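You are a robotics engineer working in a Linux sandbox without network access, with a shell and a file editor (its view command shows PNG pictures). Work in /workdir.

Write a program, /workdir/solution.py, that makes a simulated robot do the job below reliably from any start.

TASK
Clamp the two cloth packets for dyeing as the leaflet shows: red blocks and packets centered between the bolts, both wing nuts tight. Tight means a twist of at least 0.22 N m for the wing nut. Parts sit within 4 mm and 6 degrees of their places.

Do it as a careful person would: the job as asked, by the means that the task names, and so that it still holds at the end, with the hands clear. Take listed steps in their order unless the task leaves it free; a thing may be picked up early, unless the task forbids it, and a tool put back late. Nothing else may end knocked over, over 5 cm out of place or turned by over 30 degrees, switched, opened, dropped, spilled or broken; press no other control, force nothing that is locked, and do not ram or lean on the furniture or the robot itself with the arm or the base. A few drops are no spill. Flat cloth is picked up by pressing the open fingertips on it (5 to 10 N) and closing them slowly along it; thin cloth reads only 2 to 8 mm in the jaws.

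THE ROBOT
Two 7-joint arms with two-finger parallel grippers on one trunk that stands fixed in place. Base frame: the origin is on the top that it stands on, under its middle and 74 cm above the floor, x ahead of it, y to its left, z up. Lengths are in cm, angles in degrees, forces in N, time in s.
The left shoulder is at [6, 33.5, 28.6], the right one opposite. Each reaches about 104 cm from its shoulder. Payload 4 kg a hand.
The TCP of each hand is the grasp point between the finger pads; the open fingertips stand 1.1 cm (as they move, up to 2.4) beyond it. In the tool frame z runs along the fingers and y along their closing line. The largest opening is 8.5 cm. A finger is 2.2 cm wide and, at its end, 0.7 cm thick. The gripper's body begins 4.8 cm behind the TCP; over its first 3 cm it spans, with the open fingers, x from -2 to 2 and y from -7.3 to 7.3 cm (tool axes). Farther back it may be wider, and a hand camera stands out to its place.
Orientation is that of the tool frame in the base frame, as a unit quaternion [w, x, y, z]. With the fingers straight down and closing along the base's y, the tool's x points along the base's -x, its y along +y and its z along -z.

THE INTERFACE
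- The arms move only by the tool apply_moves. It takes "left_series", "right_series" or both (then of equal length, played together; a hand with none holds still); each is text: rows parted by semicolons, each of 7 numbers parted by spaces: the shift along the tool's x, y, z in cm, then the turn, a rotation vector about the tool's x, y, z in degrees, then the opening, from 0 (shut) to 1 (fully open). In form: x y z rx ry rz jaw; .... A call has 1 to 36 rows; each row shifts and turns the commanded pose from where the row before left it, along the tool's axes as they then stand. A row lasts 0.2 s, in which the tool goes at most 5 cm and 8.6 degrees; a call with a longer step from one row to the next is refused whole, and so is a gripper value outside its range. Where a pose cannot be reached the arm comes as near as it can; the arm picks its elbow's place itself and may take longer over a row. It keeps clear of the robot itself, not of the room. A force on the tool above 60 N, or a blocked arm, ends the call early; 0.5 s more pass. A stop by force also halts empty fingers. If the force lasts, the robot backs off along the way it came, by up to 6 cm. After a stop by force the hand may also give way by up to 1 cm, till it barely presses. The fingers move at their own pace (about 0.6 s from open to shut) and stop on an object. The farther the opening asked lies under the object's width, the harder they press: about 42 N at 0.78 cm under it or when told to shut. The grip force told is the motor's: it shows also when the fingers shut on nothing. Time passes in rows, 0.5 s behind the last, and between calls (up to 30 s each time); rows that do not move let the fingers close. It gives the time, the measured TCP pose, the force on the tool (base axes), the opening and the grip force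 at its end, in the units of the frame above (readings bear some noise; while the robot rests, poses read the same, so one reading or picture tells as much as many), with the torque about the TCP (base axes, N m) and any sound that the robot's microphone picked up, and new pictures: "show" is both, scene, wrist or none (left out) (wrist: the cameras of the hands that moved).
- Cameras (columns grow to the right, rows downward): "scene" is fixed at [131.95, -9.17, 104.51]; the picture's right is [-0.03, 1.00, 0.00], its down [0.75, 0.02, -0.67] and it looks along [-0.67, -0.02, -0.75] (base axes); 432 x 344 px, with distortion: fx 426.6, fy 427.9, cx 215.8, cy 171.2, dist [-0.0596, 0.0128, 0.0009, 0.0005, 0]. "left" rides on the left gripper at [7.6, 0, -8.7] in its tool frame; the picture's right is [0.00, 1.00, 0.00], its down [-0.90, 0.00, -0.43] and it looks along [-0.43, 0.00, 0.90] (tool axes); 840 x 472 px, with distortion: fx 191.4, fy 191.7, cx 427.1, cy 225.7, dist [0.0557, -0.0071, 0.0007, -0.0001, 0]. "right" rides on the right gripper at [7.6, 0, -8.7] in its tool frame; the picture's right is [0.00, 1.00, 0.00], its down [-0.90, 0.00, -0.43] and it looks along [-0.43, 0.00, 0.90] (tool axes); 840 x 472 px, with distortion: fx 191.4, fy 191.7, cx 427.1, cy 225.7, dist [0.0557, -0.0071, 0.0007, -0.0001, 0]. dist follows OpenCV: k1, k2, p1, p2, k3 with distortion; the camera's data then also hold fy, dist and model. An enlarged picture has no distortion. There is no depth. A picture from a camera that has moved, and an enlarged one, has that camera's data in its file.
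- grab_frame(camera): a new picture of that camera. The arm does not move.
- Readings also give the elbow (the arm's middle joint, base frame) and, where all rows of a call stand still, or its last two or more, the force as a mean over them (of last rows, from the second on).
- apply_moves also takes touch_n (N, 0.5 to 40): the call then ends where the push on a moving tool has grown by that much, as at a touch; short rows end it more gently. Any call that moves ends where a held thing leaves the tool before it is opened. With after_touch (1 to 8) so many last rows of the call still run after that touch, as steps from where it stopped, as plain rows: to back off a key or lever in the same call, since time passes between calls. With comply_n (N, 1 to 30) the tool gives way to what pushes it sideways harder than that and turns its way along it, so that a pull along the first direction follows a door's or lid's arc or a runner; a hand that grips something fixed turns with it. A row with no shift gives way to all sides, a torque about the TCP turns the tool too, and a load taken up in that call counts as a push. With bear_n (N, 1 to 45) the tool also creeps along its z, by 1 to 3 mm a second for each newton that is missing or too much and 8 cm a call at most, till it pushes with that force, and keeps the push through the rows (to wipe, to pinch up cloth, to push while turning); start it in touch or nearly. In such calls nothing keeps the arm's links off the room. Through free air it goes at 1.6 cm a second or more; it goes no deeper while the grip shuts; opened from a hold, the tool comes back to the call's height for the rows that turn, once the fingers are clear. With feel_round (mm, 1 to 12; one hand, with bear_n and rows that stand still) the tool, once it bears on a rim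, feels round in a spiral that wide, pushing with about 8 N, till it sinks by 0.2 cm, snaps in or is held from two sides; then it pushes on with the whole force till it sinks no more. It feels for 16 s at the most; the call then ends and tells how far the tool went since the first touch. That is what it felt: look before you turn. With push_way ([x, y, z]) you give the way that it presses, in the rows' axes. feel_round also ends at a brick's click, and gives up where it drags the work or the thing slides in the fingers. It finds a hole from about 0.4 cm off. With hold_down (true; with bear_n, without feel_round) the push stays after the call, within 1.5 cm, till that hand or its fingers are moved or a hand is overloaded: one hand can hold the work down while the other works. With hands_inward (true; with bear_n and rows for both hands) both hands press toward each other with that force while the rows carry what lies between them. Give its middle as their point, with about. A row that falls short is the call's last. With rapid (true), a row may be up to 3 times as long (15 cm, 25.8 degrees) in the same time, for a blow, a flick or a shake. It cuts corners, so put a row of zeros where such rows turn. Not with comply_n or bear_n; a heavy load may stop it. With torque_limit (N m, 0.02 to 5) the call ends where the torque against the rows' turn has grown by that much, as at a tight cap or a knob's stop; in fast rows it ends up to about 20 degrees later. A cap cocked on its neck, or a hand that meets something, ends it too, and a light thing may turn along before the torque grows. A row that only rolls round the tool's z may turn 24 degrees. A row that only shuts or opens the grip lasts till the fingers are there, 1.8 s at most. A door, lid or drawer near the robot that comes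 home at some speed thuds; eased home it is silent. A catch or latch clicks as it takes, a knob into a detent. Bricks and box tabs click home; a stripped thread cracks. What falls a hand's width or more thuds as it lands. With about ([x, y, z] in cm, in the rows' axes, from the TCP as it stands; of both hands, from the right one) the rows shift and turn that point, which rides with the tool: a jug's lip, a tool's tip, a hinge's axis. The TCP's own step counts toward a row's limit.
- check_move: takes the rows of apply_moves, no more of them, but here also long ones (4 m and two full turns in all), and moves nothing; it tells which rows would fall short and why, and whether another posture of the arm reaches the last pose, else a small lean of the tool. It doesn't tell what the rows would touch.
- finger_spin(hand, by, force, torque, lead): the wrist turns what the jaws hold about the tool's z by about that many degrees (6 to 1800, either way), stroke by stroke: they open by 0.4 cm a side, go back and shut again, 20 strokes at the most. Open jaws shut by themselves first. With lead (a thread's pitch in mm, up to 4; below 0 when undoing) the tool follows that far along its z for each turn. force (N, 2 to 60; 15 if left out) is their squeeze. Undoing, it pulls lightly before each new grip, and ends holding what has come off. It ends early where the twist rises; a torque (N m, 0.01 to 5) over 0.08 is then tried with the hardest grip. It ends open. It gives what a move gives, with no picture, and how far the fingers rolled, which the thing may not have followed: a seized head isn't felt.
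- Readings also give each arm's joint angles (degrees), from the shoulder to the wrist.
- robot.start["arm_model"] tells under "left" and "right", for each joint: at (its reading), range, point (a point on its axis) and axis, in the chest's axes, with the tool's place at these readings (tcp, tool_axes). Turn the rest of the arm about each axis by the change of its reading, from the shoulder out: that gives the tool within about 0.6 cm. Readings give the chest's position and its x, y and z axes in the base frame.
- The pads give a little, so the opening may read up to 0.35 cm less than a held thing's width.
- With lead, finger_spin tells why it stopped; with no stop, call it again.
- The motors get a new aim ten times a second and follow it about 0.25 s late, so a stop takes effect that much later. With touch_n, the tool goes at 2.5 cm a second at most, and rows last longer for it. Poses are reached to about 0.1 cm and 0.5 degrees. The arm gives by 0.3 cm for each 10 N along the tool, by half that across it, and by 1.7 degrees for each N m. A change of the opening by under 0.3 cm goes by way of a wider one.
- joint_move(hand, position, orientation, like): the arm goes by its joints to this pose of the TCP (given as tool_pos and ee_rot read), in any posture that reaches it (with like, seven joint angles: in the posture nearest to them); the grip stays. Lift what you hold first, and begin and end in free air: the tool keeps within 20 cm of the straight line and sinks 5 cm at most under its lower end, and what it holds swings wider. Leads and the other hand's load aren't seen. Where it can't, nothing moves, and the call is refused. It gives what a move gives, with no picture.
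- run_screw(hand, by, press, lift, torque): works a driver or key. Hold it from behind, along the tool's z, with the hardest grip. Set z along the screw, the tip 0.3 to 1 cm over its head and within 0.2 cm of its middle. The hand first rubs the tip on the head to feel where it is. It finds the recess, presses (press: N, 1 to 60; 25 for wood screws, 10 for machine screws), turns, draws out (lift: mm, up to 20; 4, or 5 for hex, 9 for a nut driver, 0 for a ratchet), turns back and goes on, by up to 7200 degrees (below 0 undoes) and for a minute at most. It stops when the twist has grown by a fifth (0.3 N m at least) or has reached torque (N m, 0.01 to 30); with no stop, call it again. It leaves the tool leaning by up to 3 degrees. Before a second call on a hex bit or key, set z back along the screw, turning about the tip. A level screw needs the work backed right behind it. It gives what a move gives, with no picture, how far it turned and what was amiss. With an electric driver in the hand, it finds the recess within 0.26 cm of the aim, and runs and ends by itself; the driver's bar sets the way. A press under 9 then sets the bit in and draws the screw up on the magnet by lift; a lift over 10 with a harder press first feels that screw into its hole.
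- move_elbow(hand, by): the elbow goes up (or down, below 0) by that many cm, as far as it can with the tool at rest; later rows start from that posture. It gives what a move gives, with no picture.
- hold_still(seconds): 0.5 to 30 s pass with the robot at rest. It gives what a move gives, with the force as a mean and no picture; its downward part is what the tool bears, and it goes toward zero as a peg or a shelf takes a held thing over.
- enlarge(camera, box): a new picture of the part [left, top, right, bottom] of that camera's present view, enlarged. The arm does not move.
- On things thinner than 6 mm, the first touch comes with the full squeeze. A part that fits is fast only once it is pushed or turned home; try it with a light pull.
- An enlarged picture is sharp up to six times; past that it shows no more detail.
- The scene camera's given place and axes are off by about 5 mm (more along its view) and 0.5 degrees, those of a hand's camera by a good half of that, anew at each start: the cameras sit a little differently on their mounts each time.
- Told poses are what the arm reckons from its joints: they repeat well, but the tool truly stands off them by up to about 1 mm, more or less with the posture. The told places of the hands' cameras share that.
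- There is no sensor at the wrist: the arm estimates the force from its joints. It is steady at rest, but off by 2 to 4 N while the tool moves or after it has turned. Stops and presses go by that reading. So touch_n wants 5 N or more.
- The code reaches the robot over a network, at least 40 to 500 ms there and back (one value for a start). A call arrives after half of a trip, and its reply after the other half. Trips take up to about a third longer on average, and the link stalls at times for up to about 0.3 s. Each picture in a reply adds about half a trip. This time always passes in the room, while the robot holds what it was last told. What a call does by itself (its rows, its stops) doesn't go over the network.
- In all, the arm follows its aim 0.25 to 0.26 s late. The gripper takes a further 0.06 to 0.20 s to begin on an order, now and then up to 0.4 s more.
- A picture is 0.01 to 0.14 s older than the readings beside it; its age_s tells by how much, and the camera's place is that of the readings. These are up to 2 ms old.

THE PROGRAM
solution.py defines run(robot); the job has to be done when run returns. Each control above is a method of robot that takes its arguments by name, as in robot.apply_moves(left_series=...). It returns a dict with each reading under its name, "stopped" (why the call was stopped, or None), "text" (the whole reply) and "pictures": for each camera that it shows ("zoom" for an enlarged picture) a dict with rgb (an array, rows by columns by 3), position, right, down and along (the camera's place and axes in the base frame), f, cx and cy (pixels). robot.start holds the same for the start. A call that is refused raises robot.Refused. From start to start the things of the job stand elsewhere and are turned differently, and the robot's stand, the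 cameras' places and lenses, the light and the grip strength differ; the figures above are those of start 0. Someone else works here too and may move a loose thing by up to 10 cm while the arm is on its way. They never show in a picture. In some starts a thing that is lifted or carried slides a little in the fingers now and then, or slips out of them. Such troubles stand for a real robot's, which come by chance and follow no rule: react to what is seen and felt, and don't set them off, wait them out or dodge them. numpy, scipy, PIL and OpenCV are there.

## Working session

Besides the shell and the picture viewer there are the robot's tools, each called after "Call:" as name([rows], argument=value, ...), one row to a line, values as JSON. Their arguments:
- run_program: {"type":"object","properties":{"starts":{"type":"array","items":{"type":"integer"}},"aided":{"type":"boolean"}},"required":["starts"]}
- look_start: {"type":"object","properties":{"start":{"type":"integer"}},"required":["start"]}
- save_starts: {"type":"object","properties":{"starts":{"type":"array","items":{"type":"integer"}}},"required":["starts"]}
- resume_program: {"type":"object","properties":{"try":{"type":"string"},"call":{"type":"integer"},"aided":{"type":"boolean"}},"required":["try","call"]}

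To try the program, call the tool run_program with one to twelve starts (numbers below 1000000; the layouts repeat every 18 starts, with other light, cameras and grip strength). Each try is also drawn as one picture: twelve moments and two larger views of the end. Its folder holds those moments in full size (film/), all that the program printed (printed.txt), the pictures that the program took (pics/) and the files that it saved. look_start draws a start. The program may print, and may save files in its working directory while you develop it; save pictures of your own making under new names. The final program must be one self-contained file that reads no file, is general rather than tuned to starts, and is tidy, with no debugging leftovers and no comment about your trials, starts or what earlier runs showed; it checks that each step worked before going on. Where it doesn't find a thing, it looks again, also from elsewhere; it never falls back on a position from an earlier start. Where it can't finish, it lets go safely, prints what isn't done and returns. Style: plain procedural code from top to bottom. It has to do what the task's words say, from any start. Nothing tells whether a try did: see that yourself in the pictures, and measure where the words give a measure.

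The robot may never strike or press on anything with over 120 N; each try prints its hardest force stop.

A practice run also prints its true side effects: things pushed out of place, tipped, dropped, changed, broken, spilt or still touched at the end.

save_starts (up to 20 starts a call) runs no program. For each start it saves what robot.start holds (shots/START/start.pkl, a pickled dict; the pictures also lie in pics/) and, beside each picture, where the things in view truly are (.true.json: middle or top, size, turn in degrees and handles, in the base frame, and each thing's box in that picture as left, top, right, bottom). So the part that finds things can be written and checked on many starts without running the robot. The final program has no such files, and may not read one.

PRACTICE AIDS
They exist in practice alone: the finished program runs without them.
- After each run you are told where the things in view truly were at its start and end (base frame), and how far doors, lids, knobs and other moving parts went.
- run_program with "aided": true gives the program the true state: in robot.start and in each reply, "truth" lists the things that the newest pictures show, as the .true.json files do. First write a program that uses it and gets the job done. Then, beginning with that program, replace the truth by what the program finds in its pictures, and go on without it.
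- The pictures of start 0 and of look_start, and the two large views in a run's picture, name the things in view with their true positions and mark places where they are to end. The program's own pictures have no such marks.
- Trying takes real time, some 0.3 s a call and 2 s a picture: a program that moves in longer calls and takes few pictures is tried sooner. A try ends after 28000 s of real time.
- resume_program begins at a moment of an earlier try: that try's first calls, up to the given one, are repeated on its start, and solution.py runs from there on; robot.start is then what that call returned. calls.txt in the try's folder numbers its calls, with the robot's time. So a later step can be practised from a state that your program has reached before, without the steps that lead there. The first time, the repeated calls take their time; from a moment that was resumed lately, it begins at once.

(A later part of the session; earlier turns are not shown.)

```bash
cd /workdir && ls && wc -l src/*.py && cat src/a_base.py
```

```text
__pycache__
build.sh
c11.npy
dev
ed.py
lst.py
lst2.py
mkexp.py
mont.py
pics
rp.py
runs
shots
solution.py
src
start0
t1.py
t10.py
t11.py
t12.py
t2.py
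t3.py
t4.py
t5.py
t6.py
t7.py
t8.py
t9.py
tl.py
view
   257 src/a_base.py
   274 src/b_vision.py
   651 src/c_task.py
    74 src/hooks.py
  1182 src/main.py
  2438 total
"""Clamps two cloth packets for dyeing, in the order that the leaflet shows.

Lengths are in cm, angles in degrees. A pose is a 4 x 4 matrix in the robot's base frame. A part's
frame lies in the middle of its underside, with x along its length. A step that goes wrong raises
RuntimeError; the hand then lets go, looks for the part anew and tries again.
"""
import itertools

import cv2
import numpy as np
from scipy.ndimage import gaussian_filter1d
from scipy.optimize import least_squares
from scipy.spatial.transform import Rotation

# The kit: colour, length, width and height of each part (of a wing nut: its hub).
KIT = {
    'base': ('wood', 22.0, 9.0, 2.2),
    'block': ('red', 4.55, 4.55, 1.3),
    'white packet': ('white', 10.2, 5.15, 1.6),
    'yellow packet': ('yellow', 10.2, 5.15, 1.6),
    'bar': ('wood', 20.4, 4.0, 1.6),
    'washer': ('white', 2.4, 2.4, 0.2),
    'nut': ('yellow', 1.54, 1.54, 1.1),
}
ROUND = ('block', 'washer', 'nut')
MAT_HALF = np.array([43.0, 16.5])
MAT_TOP, STICK_TOP, BASE_TOP, BOLT_TOP = 1.1, 1.9, 3.3, 11.8
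BOLT_X, BOLT_END_RADIUS, RING_RADIUS = 8.0, 0.31, 2.4
HOLE_RADIUS = {'bar': 0.48, 'washer': 0.44, 'nut': 0.425}
WING = [(0.6, 0.3), (1.7, 0.6), (1.97, 1.75), (1.75, 2.05), (1.15, 2.05), (0.6, 1.15)]
FLAT_ANGLE = 22.5       # from a nut's wings to the nearest flat of its hub
PITCH = 0.125
NUT_OPENING = 5.4       # lets the fingers pass round the wings
TWIST = 0.48            # N m that a nut must bear, with a margin over what is asked

# The leaflet's steps: the part, the height that it rests at, and its bolt (0: between the bolts).
STEPS = [('block', 3.3, 0), ('white packet', 4.6, 0), ('yellow packet', 6.2, 0), ('block', 7.8, 0),
         ('bar', 9.1, 0), ('washer', 10.7, 1), ('washer', 10.7, -1), ('nut', 11.7, 1), ('nut', 11.7, -1)]
NUT_SEAT = 10.9

# Tones as log(red / green) and log(green / blue), counted from the tone of the mat.
TONES = {'mat': (0.02, 0.01), 'white': (0.24, 0.25), 'wood': (0.43, 0.50), 'yellow': (0.35, 0.85),
         'red': (1.05, 0.41)}

HANDS = ('left', 'right')
ARM_REACH, WRIST_TO_TCP, FULL_OPENING = 73.0, 31.0, 8.5
CAMERA_X, CAMERA_Z = 7.6, -8.7
CRUISE, HIGH = 18.0, 33.0
FINGERS_DOWN = np.diag([1.0, -1.0, -1.0, 1.0])

state = {}


# ---------------------------------------------------------------- geometry

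def wrap(angle, period=360):
    return (angle + period / 2) % period - period / 2


def shift(x=0.0, y=0.0, z=0.0, rx=0.0, ry=0.0, rz=0.0):
    """The pose made of a shift and a rotation vector."""
    pose = np.eye(4)
    pose[:3, :3] = Rotation.from_rotvec([rx, ry, rz], degrees=True).as_matrix()
    pose[:3, 3] = x, y, z
    return pose


def numbers(pose):
    """The shift and the rotation vector of a pose."""
    return np.r_[pose[:3, 3], Rotation.from_matrix(pose[:3, :3]).as_rotvec(degrees=True)]


def between(first, second):
    """The second pose in the frame of the first."""
    return np.linalg.inv(first) @ second


def transform(pose, points):
    return np.asarray(points) @ pose[:3, :3].T + pose[:3, 3]


def heading(pose):
    return np.degrees(np.arctan2(pose[1, 0], pose[0, 0]))


def tilt(pose):
    return np.degrees(np.arccos(min(1.0, abs(pose[2, 2]))))


def apart(first, second):
    """The distance of two poses over the table."""
    return np.linalg.norm(first[:2, 3] - second[:2, 3])


def upright(point, angle=0.0):
    return shift(*point, rz=angle)


def at_height(pose, z):
    return shift(z=z - pose[2, 3]) @ pose


def on_base(x, z):
    """The pose on the long axis of the clamp's base, x from its middle, at height z."""
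    return at_height(state['base'] @ shift(x), z)


def off_mat(points):
    """How far the points lie outside the mat; below 0 on it."""
    return (abs(transform(np.linalg.inv(state['mat']), points)[..., :2]) - MAT_HALF).max(axis=-1)


# ---------------------------------------------------------------- arms

def call(name, **arguments):
    reply = getattr(state['robot'], name)(**arguments)
    state['now'].update(reply)
    return reply


def tool(hand):
    """The measured pose of the TCP."""
    w, x, y, z = state['now'][hand + '_ee_rot']
    return shift(*state['now'][hand + '_tool_pos'], *Rotation.from_quat([x, y, z, w]).as_rotvec(degrees=True))


def opening(hand):
    return state['now'][hand + '_grip_width']


def tip_depth(width):
    """How far the fingertips stand beyond the TCP at this opening."""
    return np.sqrt(5.7 ** 2 - (width / 2 - 0.55) ** 2) - 3.28


def outward(hand, pose):
    """The direction from the hand's shoulder to the pose."""
    x, y, _ = pose[:3, 3] - state['shoulder'][hand]
    return np.degrees(np.arctan2(y, x))


def swing(hand, pose):
    """How far the camera's side of the hand is turned from outward; the wrist ends near 180."""
    return wrap(heading(pose) - outward(hand, pose))


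def spare_reach(hand, pose):
    """How much farther out over the table the arm could bring this tool pose."""
    wrist = pose[:3, 3] - WRIST_TO_TCP * pose[:3, 2] - state['shoulder'][hand]
    return np.sqrt(max(0.0, ARM_REACH ** 2 - wrist[2] ** 2)) - np.linalg.norm(wrist[:2])


def within_reach(hand, pose):
    """The tool pose, drawn toward the shoulder as far as the arm needs it."""
    wrist = pose[:2, 3] - WRIST_TO_TCP * pose[:2, 2] - state['shoulder'][hand][:2]
    return shift(*wrist / np.linalg.norm(wrist) * min(0.0, spare_reach(hand, pose))) @ pose


def play(hand, course, **options):
    """Runs the hand through (pose, opening) pairs, a row each. Returns why it stopped, or None."""
    for first in range(0, len(course), 36):
        aim, rows = state['aim'][hand], []
        for pose, width in course[first:first + 36]:
            row = np.round(numbers(between(aim, pose)), 2)
            aim = aim @ shift(*row)
            rows.append(' '.join('%.2f' % value for value in row) + ' %.3f' % min(1.0, width / FULL_OPENING))
            state['jaw'][hand] = width
        stopped = call('apply_moves', **{hand + '_series': ';'.join(rows)}, **options)['stopped']
        miss = numbers(between(aim, tool(hand)))
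        if np.linalg.norm(miss[3:]) > 2:
            aim = tool(hand)
        elif stopped or 'bear_n' in options or np.linalg.norm(miss[:3]) > 0.4:
            aim = aim @ shift(*miss[:3])
        state['aim'][hand] = aim
        if stopped:
            return stopped
    return None


def line(hand, start, goal, stride):
    """Poses from start to goal, a row apart, on the way round that the wrist allows."""
    joint = state['wrist_way'][hand] * state['now'][hand + '_joint angles'][6]
    begin = swing(hand, start)
    if start is state['aim'][hand]:
        begin = joint + wrap(begin - joint)
    turn = swing(hand, goal) - begin + wrap(outward(hand, goal) - outward(hand, start))
    lean = numbers(between(shift(rz=turn) @ start, goal))[3:]
    way = goal[:3, 3] - start[:3, 3]
    count = int(max(np.linalg.norm(way) / stride, (abs(turn) + np.linalg.norm(lean)) / 8.3)) + 1
    poses = []
    for share in np.arange(1, count + 1) / count:
        pose = shift(rz=turn * share) @ start @ shift(0, 0, 0, *lean * share)
        pose[:3, 3] = start[:3, 3] + way * share
        poses.append(pose)
    return poses


def move(hand, *goals, width=None, stride=4.5):
    """Moves through free air by way of these poses, with a pause at each corner."""
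    start, poses = state['aim'][hand], []
    for goal in goals:
        if np.abs(numbers(between(start, goal))).max() > 0.01 or goal is goals[-1]:
            poses += poses[-1:] + line(hand, start, goal, stride)
            start = goal
    stopped = play(hand, [(pose, state['jaw'][hand] if width is None else width) for pose in poses])
    if stopped:
        raise RuntimeError('a move was stopped: ' + stopped)


def set_opening(hand, width):
    play(hand, [(state['aim'][hand], width)] * 2)


def settle(hand, goal, tolerance):
    """Nudges the hand till it measures right over the goal."""
    for _ in range(5):
        error = goal[:3, 3] - tool(hand)[:3, 3]
        turn = wrap(heading(goal) - heading(tool(hand)))
        if np.linalg.norm(error[:2]) + 0.1 * abs(turn) < tolerance:
            return
        aim = state['aim'][hand]
        nudged = shift(rz=0.8 * turn) @ aim
        nudged[:3, 3] = aim[:3, 3] + 0.8 * error
        move(hand, nudged)
    if apart(goal, tool(hand)) > 0.3:
        raise RuntimeError('the arm does not reach its place')


def lower(hand, depth, force, stride=0.1):
    """Goes straight down by depth (below 0: up), or till the hand meets this force."""
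    aim = state['aim'][hand]
    poses = [shift(z=-z) @ aim for z in np.linspace(0, depth, int(abs(depth) / stride) + 2)[1:]]
    return play(hand, [(pose, state['jaw'][hand]) for pose in poses], touch_n=force)


def way_up(hand, z):
    """The pose over the hand, at height z or higher."""
    aim = state['aim'][hand]
    return within_reach(hand, at_height(aim, max(z, aim[2, 3])))


def park(hand):
    """Takes the hand up and out to its own side, high enough to pass over the leaflet."""
    x, y, _ = state['shoulder'][hand]
    rest = upright([x + 33, y + np.sign(y) * 12, HIGH], np.sign(y) * 20) @ FINGERS_DOWN
    move(hand, way_up(hand, CRUISE), way_up(hand, HIGH), rest)
    state['working'].discard(hand)


def travel(hand, goal, width=None):
    """Goes up, across and down to the goal, once the other hand is out of the way."""
    for other in state['working'] - {hand}:
        park(other)
    state['working'].add(hand)
    start = way_up(hand, CRUISE)
    across = within_reach(hand, at_height(goal, max(start[2, 3], goal[2, 3])))
    move(hand, start, across, within_reach(hand, goal), width=width, stride=3.5 if state['held'] else 4.5)
```

```bash
cd /workdir && cat src/b_vision.py
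```

```text
# ---------------------------------------------------------------- pictures

def as_view(picture, camera):
    """A picture with the corrected pose of its camera and a mask for each tone."""
    view = dict(picture, told=np.eye(4))
    view['told'][:3] = np.column_stack([picture[key] for key in ('right', 'down', 'along', 'position')])
    if camera in HANDS:
        view['told'][:3, 3] = transform(tool(camera), [CAMERA_X, 0, CAMERA_Z])
    view['pose'] = view['told'] @ state['mount'].get(camera, np.eye(4))
    view['rgb'] = np.asarray(picture['rgb'], np.float32)
    logs = np.log(cv2.GaussianBlur(view['rgb'], (0, 0), 0.8) + 4)
    tone = np.dstack([logs[..., 0] - logs[..., 1], logs[..., 1] - logs[..., 2], logs.mean(axis=2)])
    blue = (tone[..., 0] < -0.05) & (tone[..., 1] < -0.08) & (tone[..., 2] > 3.5)
    if blue.mean() > 0.05 or (camera not in state['mat_tone'] and blue.any()):
        state['mat_tone'][camera] = np.median(tone[blue], axis=0)
    tone -= state['mat_tone'].get(camera, (-0.15, -0.2, 4.8))
    nearest = np.argmin([np.hypot(tone[..., 0] - a, tone[..., 1] - b) for a, b in TONES.values()], axis=0)
    for index, name in enumerate(TONES):
        darkest = {'white': -0.2, 'wood': -0.7, 'red': -1.4}.get(name, -1.0)
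        view[name] = np.float32((nearest == index) & (tone[..., 2] > darkest))
    return view


def project(view, points):
    """The pixels that show these points; far outside the picture for what lies out of sight."""
    local = transform(np.linalg.inv(view['pose']), points)
    x, y = np.moveaxis(local[..., :2] / np.maximum(local[..., 2:], 1e-3), -1, 0)
    k1, k2, p1, p2, k3 = view.get('dist', np.zeros(5))
    r2 = np.minimum(x * x + y * y, 7.0)
    gain = 1 + r2 * (k1 + r2 * (k2 + r2 * k3))
    x, y = x * gain + 2 * p1 * x * y + p2 * (r2 + 2 * x * x), y * gain + 2 * p2 * x * y + p1 * (r2 + 2 * y * y)
    pixels = np.stack([view['cx'] + view['f'] * x, view['cy'] + view.get('fy', view['f']) * y], axis=-1)
    return np.clip(pixels, -1e4, 1e4)


def sample(image, pixels):
    return cv2.remap(image, np.float32(pixels), None, cv2.INTER_LINEAR)


def grid(pose, half, cell):
    """The points of a square in the pose's x-y plane; rows run along y, columns along x."""
    ticks = np.arange(-round(half / cell), round(half / cell) + 1) * cell
    x, y = np.meshgrid(ticks, ticks)
    return transform(pose, np.dstack([x, y, np.zeros_like(x)]))


def box(pose, half_x, half_y, low=0.0, high=0.0):
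    return transform(pose, list(itertools.product((-half_x, half_x), (-half_y, half_y), (low, high))))


def look(camera):
    return as_view(call('grab_frame', camera=camera)['pictures'][camera], camera)


def look_at(hand, points):
    """An enlarged picture of these points from the hand's camera."""
    lens = dict(state['lens'][hand], pose=tool(hand) @ state['lens'][hand]['in_tool'] @ state['mount'][hand])
    size = np.array(lens['rgb'].shape[1::-1], float)
    pixels = np.clip(project(lens, points), 0, size)
    half = size / 2 * np.clip((np.ptp(pixels, axis=0) / size).max(), 1 / 6, 1)
    middle = np.clip((pixels.min(axis=0) + pixels.max(axis=0)) / 2, half, size - half)
    frame = [int(value) for value in np.r_[middle - half, middle + half]]
    return as_view(call('enlarge', camera=hand, box=frame)['pictures']['zoom'], hand)


# ---------------------------------------------------------------- fitting shapes to pictures

def circle(radius, z=0.0, x=0.0):
    angles = np.linspace(0, 2 * np.pi, 48, endpoint=False)
    return np.column_stack([x + radius * np.cos(angles), radius * np.sin(angles), np.full(48, z)])


def bodies(kind):
    """The convex pieces of a part, each as its corners."""
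    _, length, width, height = KIT[kind]
    if kind not in ROUND:
        return [box(np.eye(4), length / 2, width / 2, 0, height)]
    pieces = [np.vstack([circle(width / 2), circle(width / 2, height - (0.07 if kind == 'nut' else 0))])]
    if kind == 'nut':
        pieces += [np.array([(side * x, y, z) for x, z in WING for y in (-0.19, 0.19)]) for side in (-1, 1)]
    return pieces


def holes(kind):
    """The upper rims of a part's holes."""
    places = (-BOLT_X, BOLT_X) if kind == 'bar' else (0,)
    return [circle(HOLE_RADIUS[kind], KIT[kind][3], x) for x in places] if kind in HOLE_RADIUS else []


def outline(view, pose, pieces, rims):
    """Points on the pieces' joint silhouette and on the rims, and their normals in the picture."""
    hulls = []
    for corners in pieces + rims:
        pixels = np.float32(project(view, transform(pose, corners)))
        order = cv2.convexHull(pixels, returnPoints=False)[:, 0]
        hulls.append((corners[order], pixels[order]))
    points, normals = [], []
    for index, (corners, pixels) in enumerate(hulls):
        sides = np.roll(pixels, -1, axis=0) - pixels
        lengths = np.linalg.norm(sides, axis=1) + 1e-6
        count = 80 if index == 0 else 36
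        along = np.interp((np.arange(count) + 0.5) / count * lengths.sum(), np.r_[0, np.cumsum(lengths)],
                          np.arange(len(lengths) + 1))
        for side, share in zip(along.astype(int), along % 1):
            pixel = tuple(float(value) for value in pixels[side] + share * sides[side])
            others = [hull for other, (_, hull) in enumerate(hulls[:len(pieces)]) if other != index < len(pieces)]
            if all(cv2.pointPolygonTest(hull, pixel, False) < 0 for hull in others):
                points.append(corners[side] + share * (corners[(side + 1) % len(corners)] - corners[side]))
                normals.append(np.array([sides[side, 1], -sides[side, 0]]) / lengths[side])
    return np.array(points), np.array(normals)


def fit(view, tone, pieces, rims, start, give, bands):
    """Fits a shape to the edges of a tone's mask, or to any edges if the tone is 'rgb'.

    give tells how freely each of the pose's six numbers may change; each of the bands is how far
    one round searches. Returns the pose and the share of the outline that lies on an edge.
    """
    change, give = np.zeros(6), np.array(give, float)
    for band in bands:
        pose = start @ shift(*change * give)
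        points, normals = outline(view, pose, pieces, rims)
        scale = view['f'] / np.maximum(transform(between(view['pose'], pose), points)[:, 2], 1.0)
        pixels = project(view, transform(pose, points))
        offsets = np.linspace(-band, band, 41) * scale[:, None]
        lines = pixels[:, None] + normals[:, None] * offsets[..., None]
        slope = gaussian_filter1d(sample(view[tone], lines), 2, axis=1, order=1)
        slope = np.linalg.norm(slope, axis=2) / 40 if tone == 'rgb' else -slope
        best = (slope * np.exp(-0.5 * np.linspace(-1, 1, 41) ** 2)).argmax(axis=1)
        rows = np.arange(len(points))
        inside = sample(np.ones_like(view['mat']), lines).min(axis=1) > 0.99
        seen = inside & (slope[rows, best] > 0.02) & (best > 1) & (best < 39)
        found = lines[rows, best]

        def misses(values):
            moved = project(view, transform(start @ shift(*values * give), points))
            return (((moved - found) * normals).sum(axis=1) / scale)[seen]

        change = least_squares(lambda values: np.r_[misses(values) / (band / 5), 0.5 * values], change,
                               loss='cauchy').x
    return start @ shift(*change * give), (np.abs(misses(change)) < band / 3).sum() / len(points)


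def find_circle(view, near, radius, reach):
    """The circle of this radius in the plane of the pose near, within reach of it, or None."""
    cell = radius / 16
    image = cv2.GaussianBlur(sample(view['rgb'], project(view, grid(near, reach + 1.3 * radius, cell))), (0, 0), 1.0)
    gx, gy = cv2.Sobel(image, -1, 1, 0) / 8, cv2.Sobel(image, -1, 0, 1) / 8
    xx, xy, yy = (gx * gx).sum(axis=2), (gx * gy).sum(axis=2), (gy * gy).sum(axis=2)
    x, y = np.meshgrid(np.arange(-20.0, 21), np.arange(-20.0, 21))
    r2 = x * x + y * y + 1e-6
    ring = np.exp(-0.5 * (np.sqrt(r2) - 16) ** 2)
    ring /= ring.sum() * r2
    votes = (cv2.filter2D((xx - yy) / (xx + yy + 12), -1, ring * (x * x - y * y))
             + cv2.filter2D(2 * xy / (xx + yy + 12), -1, ring * 2 * x * y))[20:-20, 20:-20]
    row, column = np.array(np.unravel_index(votes.argmax(), votes.shape)) - len(votes) // 2
    start = near @ shift(column * cell, row * cell)
    pose, share = fit(view, 'rgb', [], [circle(radius)], start, (radius, radius, 1, 0, 0, 0),
                      (0.25 * radius, 0.15 * radius))
    if votes.max() < 0.35 or share < 0.45:
        return None
    eye, middle = transform(np.linalg.inv(near), [view['pose'][:3, 3], pose[:3, 3]])
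    return near @ shift(*eye + (middle - eye) * eye[2] / (eye[2] - middle[2]))


def footprint(kind, angle, cell):
    """On a grid round the part's middle, how far each cell lies outside the part."""
    _, length, width, _ = KIT[kind]
    x, y, _ = np.moveaxis(grid(shift(rz=-angle), length / 2 + 4.5, cell), -1, 0)
    return np.hypot(x, y) - width / 2 if kind in ROUND else np.maximum(abs(x) - length / 2, abs(y) - width / 2)


def mean_under(image, mask):
    return cv2.filter2D(image, -1, np.float32(mask / mask.sum()), borderType=cv2.BORDER_CONSTANT)


def off_clamp(view):
    """A mask of the pixels in which the clamp, as far as it is built, does not show."""
    mask = np.ones_like(view['mat'])
    stack = box(state['base'], 10.4 if state['top'] > 10 else 5.4, 2.8, 0, state['top'] - MAT_TOP)
    for corners in box(state['base'], 11.2, 4.7, 0, 2.3), stack:
        cv2.fillConvexPoly(mask, cv2.convexHull(np.int32(project(view, corners))), 0)
    return mask


def spot(view, kind, near, half, loose=False):
    """Rough poses of a part that lies at the height of near and within half of it, the best first.

    A loose part is sought off the clamp, on the mat or close by it.
    """
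    tone, length, width, height = KIT[kind]
    cell, gap, weight, least = (0.1, 0.5, 2.0, 0.3) if length < 3 else (0.25, 0.4, 1.0, 0.4 if kind == 'base' else 0.55)
    points = grid(upright(near[:3, 3] + [0, 0, height / 2]), half + length / 2 + 2, cell)
    pixels = project(view, points)
    own, mat = sample(view[tone] * off_clamp(view) if loose else view[tone], pixels), sample(view['mat'], pixels)
    if loose:
        own *= off_mat(points) < (-0.3 if tone == 'white' else 9)
    angles = [0] if kind in ROUND else np.arange(0, 180, 5)
    scores = []
    for angle in angles:
        outside = footprint(kind, angle, cell)
        body = (outside < 0) & (outside > (-0.7 if kind == 'washer' else -width))
        rim = (outside > gap) & (outside < gap + 1.2)
        score = mean_under(own, body) - weight * mean_under(own, rim)
        if kind in ('base', 'bar') or (loose and tone == 'white'):
            score *= np.minimum(1, 3 * mean_under(mat, rim))
        scores.append(score)
    best, turn = np.max(scores, axis=0), np.argmax(scores, axis=0)
    best[np.abs(points - near[:3, 3])[..., :2].max(axis=2) > half] = 0
    poses = []
    while len(poses) < 3 and best.max() > least:
        index = np.unravel_index(best.argmax(), best.shape)
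        poses.append(upright([*points[index][:2], near[2, 3]], angles[turn[index]]))
        best[np.linalg.norm(points - points[index], axis=2) < max(2.2, 0.7 * length)] = 0
    return poses


def wing_angle(view, nut):
    """The direction of a nut's wings in a picture from above, or None unless both show."""
    level = upright(transform(nut, [0, 0, 1.8]))
    points = grid(level, 2.4, 0.04)
    offsets = (points - level[:3, 3])[..., :2]
    radius = np.linalg.norm(offsets, axis=2)
    wings = offsets[(sample(view['yellow'], project(view, points)) > 0.5) & (radius > 1.15) & (radius < 2.1)]
    if len(wings) < 100 or np.linalg.norm(wings.mean(axis=0)) > 0.9:
        return None
    (xx, xy), (_, yy) = np.cov(wings.T)
    return np.degrees(np.arctan2(2 * xy, xx - yy)) / 2


def measure(view, kind, rough):
    """The exact pose of a part that lies flat near the rough pose, or None."""
    tone, _, width, height = KIT[kind]
    if kind in ('washer', 'nut'):
        top = find_circle(view, rough @ shift(z=height), width / 2 if kind == 'washer' else HOLE_RADIUS[kind], 0.9)
        if top is None:
            return None
        pose = top @ shift(z=-height)
        angle = wing_angle(view, pose) if kind == 'nut' else 0
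        return None if angle is None else upright(pose[:3, 3], angle)
    pose, share = fit(view, tone, bodies(kind), [], rough, (1, 1, 0, 0, 0, 10 * (kind not in ROUND)), (1.2, 0.6, 0.4))
    return pose if share > 0.4 else None


def measure_held(view, kind, pose):
    """The exact pose of a part that the fingers took at this pose, or None if it is far from it."""
    tone, _, width, height = KIT[kind]
    if kind == 'washer':
        middle = pose @ shift(z=height)
        seen = find_circle(view, middle, width / 2, 1.0)
        if seen is None:
            return None
        # Its size tells the distance poorly. If it shows far off, it has slid down along the fingers.
        eye, point = between(middle, view['pose'])[:3, 3], between(middle, seen)[:3, 3]
        ray = point - eye
        slid = eye - ray * (eye[:2] @ ray[:2]) / (ray[:2] @ ray[:2])
        return pose @ shift(*slid if slid[2] < -0.3 else 0.7 * point)
    if kind == 'nut':
        fits = [fit(view, tone, bodies(kind), [], pose @ shift(x), (0.3, 0.2, 0, 0, 0, 1), (0.3, 0.2, 0.12))
                for x in (0, -0.3, 0.3, 0.6)]
        rough, _ = max(fits, key=lambda found: found[1])
        seen, share = fit(view, 'rgb', bodies(kind), holes(kind), rough, (0.1, 0.1, 0, 0, 3, 3), (0.15, 0.1))
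        return seen if share > 0.4 and apart(seen, pose) < 0.3 else None
    if kind == 'bar':
        hole = find_circle(view, pose @ shift(BOLT_X, 0, height), HOLE_RADIUS[kind], 2.0)
        if hole is None:
            return None
        pose, share = fit(view, 'rgb', bodies(kind), holes(kind), hole @ shift(-BOLT_X, 0, -height),
                          (0.3, 0.1, 0.3, 0, 5, 1), (0.5, 0.3, 0.15))
    else:
        pose, share = fit(view, tone, bodies(kind), [], pose, (1, 0.1, 0.1, 0, 3, 1), (1.2, 0.6, 0.4))
    return pose if share > 0.4 else None
```

```bash
cd /workdir && sed -n 1,330p src/c_task.py
```

```text
# ---------------------------------------------------------------- finding the clamp and the parts

def best_hand(part, goal):
    """The hand that reaches the part and its goal best; the working one if both do."""
    def cost(hand):
        there = spare_reach(hand, at_height(part, 7.5) @ FINGERS_DOWN)
        back = spare_reach(hand, at_height(goal, CRUISE) @ FINGERS_DOWN)
        return max(0, 1 - there) + 8 * (back < 1) + 0.5 * (hand not in state['working'])
    return min(HANDS, key=cost)


def over(hand, pose, angle, back, z=CRUISE):
    """The tool pose with this heading that stands back from the pose, but not behind the mat."""
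    frame = upright([*pose[:2, 3], z], angle) @ shift(-back)
    if state['mat'] is not None:
        behind = max(0.0, between(state['mat'], frame)[1, 3] - MAT_HALF[1])
        frame = shift(*-behind * state['mat'][:3, 1]) @ frame
    return within_reach(hand, frame @ FINGERS_DOWN)


def crosswise(hand):
    """The heading across the clamp's base that points away from the hand's shoulder."""
    away = outward(hand, state['base'])
    return away + wrap(heading(state['base']) + 90 - away, 180)


def overviews(middle):
    """Pictures of the table from high over several places."""
    for along, turn in (0, 0), (20, 0), (-20, 0), (10, 70), (-10, -70):
        place = middle @ shift(along)
        hand = best_hand(place, place)
        away = outward(hand, place)
        travel(hand, over(hand, place, away + wrap(heading(middle) + 90 - away, 180) + turn, 0, HIGH - 4))
        yield look(hand)


def surveys(middle):
    """Pictures of the table, one after another: from where the cameras are, then from elsewhere."""
    for camera in sorted(state['working']) + ['scene']:
        yield look(camera)
    yield from overviews(middle)


def bolt_end(view, side, reach):
    """The pose of a bolt's end, or of the bore of the nut on it, or None."""
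    if side in state['nuts']:
        return find_circle(view, on_base(side * BOLT_X, state['nuts'][side] + KIT['nut'][3]), HOLE_RADIUS['nut'], reach)
    return find_circle(view, on_base(side * BOLT_X, BOLT_TOP), BOLT_END_RADIUS, reach)


def fix_bolt(view, side):
    """Shifts the base's pose to where one bolt shows. Returns whether it does."""
    end = bolt_end(view, side, 0.8)
    if end is not None:
        state['base'] = shift(*(end - on_base(side * BOLT_X, 0))[:2, 3]) @ state['base']
    return end is not None


def fix_base(view, reach=0.8):
    """Takes the base's pose from its two bolts. Returns whether both show where they should."""
    ends = [bolt_end(view, side, reach) for side in (1, -1)]
    if ends[0] is None or ends[1] is None or abs(apart(*ends) - 2 * BOLT_X) > 0.4 * reach:
        return False
    x, y, _ = ends[0][:3, 3] - ends[1][:3, 3]
    state['base'] = upright([*(ends[0][:2, 3] + ends[1][:2, 3]) / 2, MAT_TOP], np.degrees(np.arctan2(y, x)))
    return True


def adopt_base(view, near, half):
    """Takes the base's pose from its outline, if the picture shows it. Each bolt keeps its side."""
    for rough in spot(view, 'base', near, half)[:1]:
        pose = measure(view, 'base', rough)
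        pose = rough if pose is None else pose
        state['base'] = upright(pose[:3, 3], heading(near) + wrap(heading(pose) - heading(near), 180))
        return True
    return False


def view_base(hand, turn=0, margin=1.0):
    """A picture of the clamp from above."""
    travel(hand, over(hand, state['base'], crosswise(hand) + turn, 5))
    ends = box(on_base(0, BOLT_TOP), BOLT_X + margin + 1, margin + 1)
    return look_at(hand, np.vstack([box(state['base'], 11 + margin, 4.5 + margin, 0, 2.2), ends]))


def sight_base(hand):
    """Looks down on the clamp and renews its pose; looks round for it if it has been moved."""
    view = view_base(hand)
    if fix_base(view):
        return view
    last = state['base']
    for survey in surveys(last):
        if adopt_base(survey, last, 20):
            view = view_base(hand, margin=3)
            if adopt_base(view, state['base'], 3) and fix_base(view):
                return view
    state['base'] = last
    raise RuntimeError('the bolts are not to be seen')


def calibrate(hand):
    """Finds how the hand's camera truly sits, from three views of the ring and the bolts' ends."""
    marks = np.array([[0, 0, BASE_TOP], [BOLT_X, 0, BOLT_TOP], [-BOLT_X, 0, BOLT_TOP]]) - [0, 0, MAT_TOP]
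    sightings = []
    for turn in 55, 0, -55, -25, 25:
        view = view_base(hand, turn, margin=1.5 if sightings else 3.5)
        if not adopt_base(view, state['base'], 4):
            return False
        circles = [find_circle(view, on_base(0, BASE_TOP), RING_RADIUS, 1.2), bolt_end(view, 1, 1.2), bolt_end(view, -1, 1.2)]
        sightings += [(view, mark, project(view, found[:3, 3])) for mark, found in zip(marks, circles) if found is not None]
        if len(sightings) < 9:
            continue
        give, start = np.array([0.4, 0.4, 0.4, 0.4, 0.4, 0.4, 2, 2, 5]), state['base']

        def misses(values):
            mount, (x, y, angle) = shift(*(values * give)[:6]), (values * give)[6:]
            errors = []
            for seen, mark, pixel in sightings:
                point = transform(start @ shift(x, y, rz=angle), mark)
                scale = np.linalg.norm(point - seen['told'][:3, 3]) / seen['f']
                errors += list((project(dict(seen, pose=seen['told'] @ mount), point) - pixel) * scale)
            return np.array(errors)

        rough = least_squares(lambda values: np.r_[misses(values) / 0.02, values], np.zeros(9), loss='soft_l1').x
        best = least_squares(lambda values: np.r_[misses(values) / 0.02, values], rough, loss='cauchy').x
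        if (np.abs(misses(best)) < 0.05).sum() >= 17:
            state['mount'][hand] = shift(*(best * give)[:6])
            x, y, angle = (best * give)[6:]
            state['base'] = start @ shift(x, y, rz=angle)
            return True
    return False


def find_base():
    """Finds the clamp's base and calibrates the cameras of both hands on it."""
    middle = upright([52, 0, MAT_TOP], 90)
    waiting = list(HANDS)
    for view in surveys(middle):
        if adopt_base(view, middle, 40):
            while waiting and calibrate(waiting[0]):
                waiting.pop(0)
            if not waiting:
                return
    raise RuntimeError('the base of the clamp is not to be found')


def find_mat():
    """Finds the mat's middle and axes, with y toward the robot, where the leaflet stands."""
    points = grid(upright(state['base'][:3, 3]), 60, 0.4)
    for view in overviews(state['base']):
        mask = cv2.morphologyEx(np.uint8(sample(view['mat'], project(view, points)) > 0.5), cv2.MORPH_OPEN, np.ones((4, 4)))
        count, labels, sizes, _ = cv2.connectedComponentsWithStats(mask)
        patches = [index for index in range(1, count) if sizes[index, -1] > sizes[1:, -1].max() / 4]
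        if patches:
            middle, sides, angle = cv2.minAreaRect(np.float32(points[np.isin(labels, patches)][:, :2]))
            if np.abs(np.sort(sides)[::-1] - 2 * MAT_HALF).max() < 5:
                mat = upright([*middle, MAT_TOP], angle + 90 * (sides[0] < sides[1]))
                state['mat'] = mat @ shift(rz=180 * (mat[:2, 1] @ middle > 0))
                return
    raise RuntimeError('the mat is not to be found')


def on_stick(view, washer):
    """Whether wood shows right beside the washer."""
    beside = transform(washer, [circle(radius) for radius in (1.5, 1.7, 1.9)])
    return sample(view['wood'], project(view, beside)).mean() > 0.06


def examine(hand, kind, guess):
    """Looks straight down on a loose part. Returns its pose and the picture, or None."""
    _, length, width, _ = KIT[kind]
    for _ in range(2):
        away = outward(hand, guess)
        angle = away if kind in ROUND else away + wrap(heading(guess) + 90 * (kind == 'bar') - away, 180)
        travel(hand, over(hand, guess, angle, CAMERA_X))
        view = look_at(hand, box(guess, length / 2 + 5, width / 2 + 5))
        for rough in sorted(spot(view, kind, guess, 4, loose=True), key=lambda pose: apart(pose, guess)):
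            rough = at_height(rough, MAT_TOP if off_mat(rough[:3, 3]) < 1 else 0)
            if kind == 'washer' and on_stick(view, rough):
                rough = at_height(rough, STICK_TOP)
            part = measure(view, kind, rough)
            if part is not None:
                break
        else:
            return None
        if apart(part, guess) < 2.5:
            break
        guess = part
    return part, view


def find_loose(kind, goal, guess):
    """Finds a part on the table. Returns the hand for it, its pose and a picture from above."""
    guesses = (rough for view in surveys(state['mat']) for rough in spot(view, kind, state['mat'], 48, loose=True)[:2])
    for rough in itertools.chain([] if guess is None else [guess], guesses):
        hand = best_hand(rough, goal)
        found = examine(hand, kind, rough)
        if found:
            return (hand, *found)
    raise LookupError('no %s is to be found' % kind)


def find_on_clamp(hand, kind, level, side):
    """The pose of the part on the clamp, or None if it is not there."""
    if side:
        for _ in range(2):
            bolt = on_base(side * BOLT_X, BOLT_TOP)
            travel(hand, over(hand, bolt, outward(hand, bolt), CAMERA_X))
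            view = look_at(hand, box(bolt, 3, 3))
            part = measure(view, kind, at_height(bolt, level))
            if part is not None:
                return part
            sight_base(hand)
            if apart(bolt, on_base(side * BOLT_X, 0)) < 0.5:
                break
        return None
    view = sight_base(hand)
    if kind == 'bar':
        pose, share = fit(view, 'rgb', bodies(kind), holes(kind), on_base(0, level), (0.2, 0.2, 0, 0, 0, 2), (0.4, 0.2))
        return pose if share > 0.4 else None
    for rough in spot(view, kind, on_base(0, level), 5):
        part = measure(view, kind, rough)
        if part is not None:
            return part
    return None


# ---------------------------------------------------------------- picking and placing

def clearance(pose, width):
    """How far the hand at this pose, with what it holds, stays from the clamp and the leaflet."""
    balls = [(0, side * y, z, radius) for side in (-1, 1) for y, z, radius in
             ((width / 2 + 0.6, -0.5, 1.2), (width / 2 + 1.3, -3.2, 1.8), (4.7, -8, 2.1))]
    balls += [(0, 0, -8.5, 3.8), (CAMERA_X, 0, -10, 3.0), (0, 0, -18, 4.6)]
    if state['held']:
        kind, held = state['held']
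        underside = itertools.product(np.linspace(-0.5, 0.5, 15) * KIT[kind][1], (-width / 2, 0, width / 2), [0])
        balls += [(*point, 0) for point in transform(held, list(underside))]
    middles, radii = transform(pose, np.array(balls)[:, :3]), np.array(balls)[:, 3]
    x, y, z = transform(np.linalg.inv(at_height(state['base'], 0)), middles).T
    blocks = [(abs(x) - 11, abs(y) - 4.5, z - BASE_TOP),
              (abs(x) - (10.2 if state['top'] > 10 else 5.2), abs(y) - 2.6, z - state['top']),
              (abs(abs(x) - BOLT_X) - 0.4, abs(y) - 0.4, z - BOLT_TOP)]
    gaps = [np.linalg.norm(np.maximum(block, 0), axis=0) for block in blocks]
    gaps.append(0.9 * (MAT_HALF[1] + 2.5 - transform(np.linalg.inv(state['mat']), middles)[:, 1]) + 0.43 * z)
    return (np.min(gaps, axis=0) - radii).min()


def lies_flat(kind, part):
    return kind == 'washer' and abs(part[2, 3] - STICK_TOP) > 0.1


def plan_grasp(hand, kind, part, view):
    """The best tool pose and opening to take the part: in reach, clear of its neighbours, upright."""
    _, length, width, _ = KIT[kind]
    wide = width + (2.0 if length > 3 else 1.6)
    tips = part[2, 3] + {'bar': 0.05, 'washer': -0.6}.get(kind, 0.2)
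    turns = {'block': range(0, 360, 15), 'nut': (-FLAT_ANGLE, 180 - FLAT_ANGLE)}.get(kind, (0, 180))
    alongs = (0, -1.5, 1.5, -3, 3) if kind == 'bar' else (0,)
    leans = list(itertools.product((0, -6, 6, -12, 12, -20, 20, -30, 30), (0, -4, 4, -8, 8)))
    if lies_flat(kind, part):
        # Level fingertips ride over a washer that lies flat; the corners of leaning ones catch it.
        wide, tips, turns, alongs, leans = width + 0.6, part[2, 3] + 0.3, range(0, 360, 15), (-0.75,), [(8, 0)]
    elif kind == 'washer':
        part = upright(part[:3, 3], heading(state['mat']) + 90)
    elif kind == 'block' and view is None:
        part = upright(part[:3, 3], heading(state['base']))
    x, y = np.meshgrid(np.linspace(-1.4, 1.4, 9), np.linspace(width / 2 + 0.45, wide / 2 + 1.1, 7))
    fingers = np.vstack([np.dstack([x, side * y, 0 * x]) for side in (-1, 1)])
    if view is not None:
        ground = view['mat'] if part[2, 3] else view['white']
        taken = cv2.morphologyEx(1 - ground, cv2.MORPH_OPEN, np.ones((5, 5)))
    options = []
    for turn, along in itertools.product(turns, alongs):
        frame = part @ shift(rz=turn) @ shift(along)
        cost = abs(along) + abs(swing(hand, frame)) / 90 + 50 * (abs(swing(hand, frame)) > 150)
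        if view is not None:
            cost += 40 * sample(taken, project(view, transform(frame, fingers))).mean()
        for pitch, roll in leans:
            drop = 1.1 * np.sin(np.radians(abs(pitch))) + width / 2 * np.sin(np.radians(abs(roll)))
            pose = at_height(frame, tips + 0.7 * drop + 0.5) @ shift(rx=roll, ry=pitch) @ FINGERS_DOWN @ shift(z=0.5 - tip_depth(width))
            short = max(0, -spare_reach(hand, shift(z=3.5) @ pose))
            tight = max(0, 0.3 - clearance(pose, wide)) if view is not None else max(0, abs(wrap(turn, 180)) - 1)
            options.append((cost + abs(pitch) / 4 + abs(roll) / 2 + 3 * bool(pitch or roll) + 30 * short + 20 * tight, pose))
    return min(options, key=lambda option: option[0])[1], wide


def pick(hand, kind, part, view):
    """Takes the part. Returns its pose in the tool's frame."""
    _, length, width, height = KIT[kind]
    grasp, wide = plan_grasp(hand, kind, part, view)
    hover = shift(z=3.5) @ grasp
    travel(hand, hover, wide)
    check = measure(look_at(hand, box(part, length / 2 + 2, width / 2 + 2, 0, height)), kind, part)
    if check is None or apart(check, part) > 0.6:
        raise RuntimeError('the %s is no longer where it was' % kind)
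    settle(hand, hover, 0.08 if length < 3 else 0.15)
    lower(hand, tool(hand)[2, 3] - grasp[2, 3], 8, stride=0.4)
    if tool(hand)[2, 3] > grasp[2, 3] + 0.45:
        raise RuntimeError('the fingers met something beside the %s' % kind)
    if lies_flat(kind, part):
        lower(hand, 0.9, 5)
    set_opening(hand, width - 0.38 if lies_flat(kind, part) else 0)
    if not width - 0.26 < opening(hand) < width + 0.6:
        raise RuntimeError('the fingers did not close well on the %s' % kind)
    x, _, z = between(tool(hand), part)[:3, 3]
    if kind in ROUND:
        part = upright(part[:3, 3], heading(grasp) + FLAT_ANGLE * (kind == 'nut'))
    else:
        part = upright(part[:3, 3], heading(grasp) + wrap(heading(part) - heading(grasp), 180))
    lean = numbers(FINGERS_DOWN @ between(grasp, upright(part[:3, 3], heading(grasp))))[4]
    held = shift(x, 0, z) @ FINGERS_DOWN @ shift(ry=lean) @ shift(rz=FLAT_ANGLE * (kind == 'nut'))
    if lower(hand, -0.9, 10, stride=0.4):
        raise RuntimeError('the %s does not come free' % kind)
    state['held'] = (kind, held)
    move(hand, within_reach(hand, shift(z=max(1.6, 4 - part[2, 3])) @ state['aim'][hand]), stride=1.5)
    return held


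def release(hand, width):
    set_opening(hand, width)
    state['held'] = None


def set_down(hand):
    """Lays the held part on a free piece of the mat, within easy reach, and returns that place."""
    kind, held = state['held']
    move(hand, way_up(hand, CRUISE), stride=3)
```

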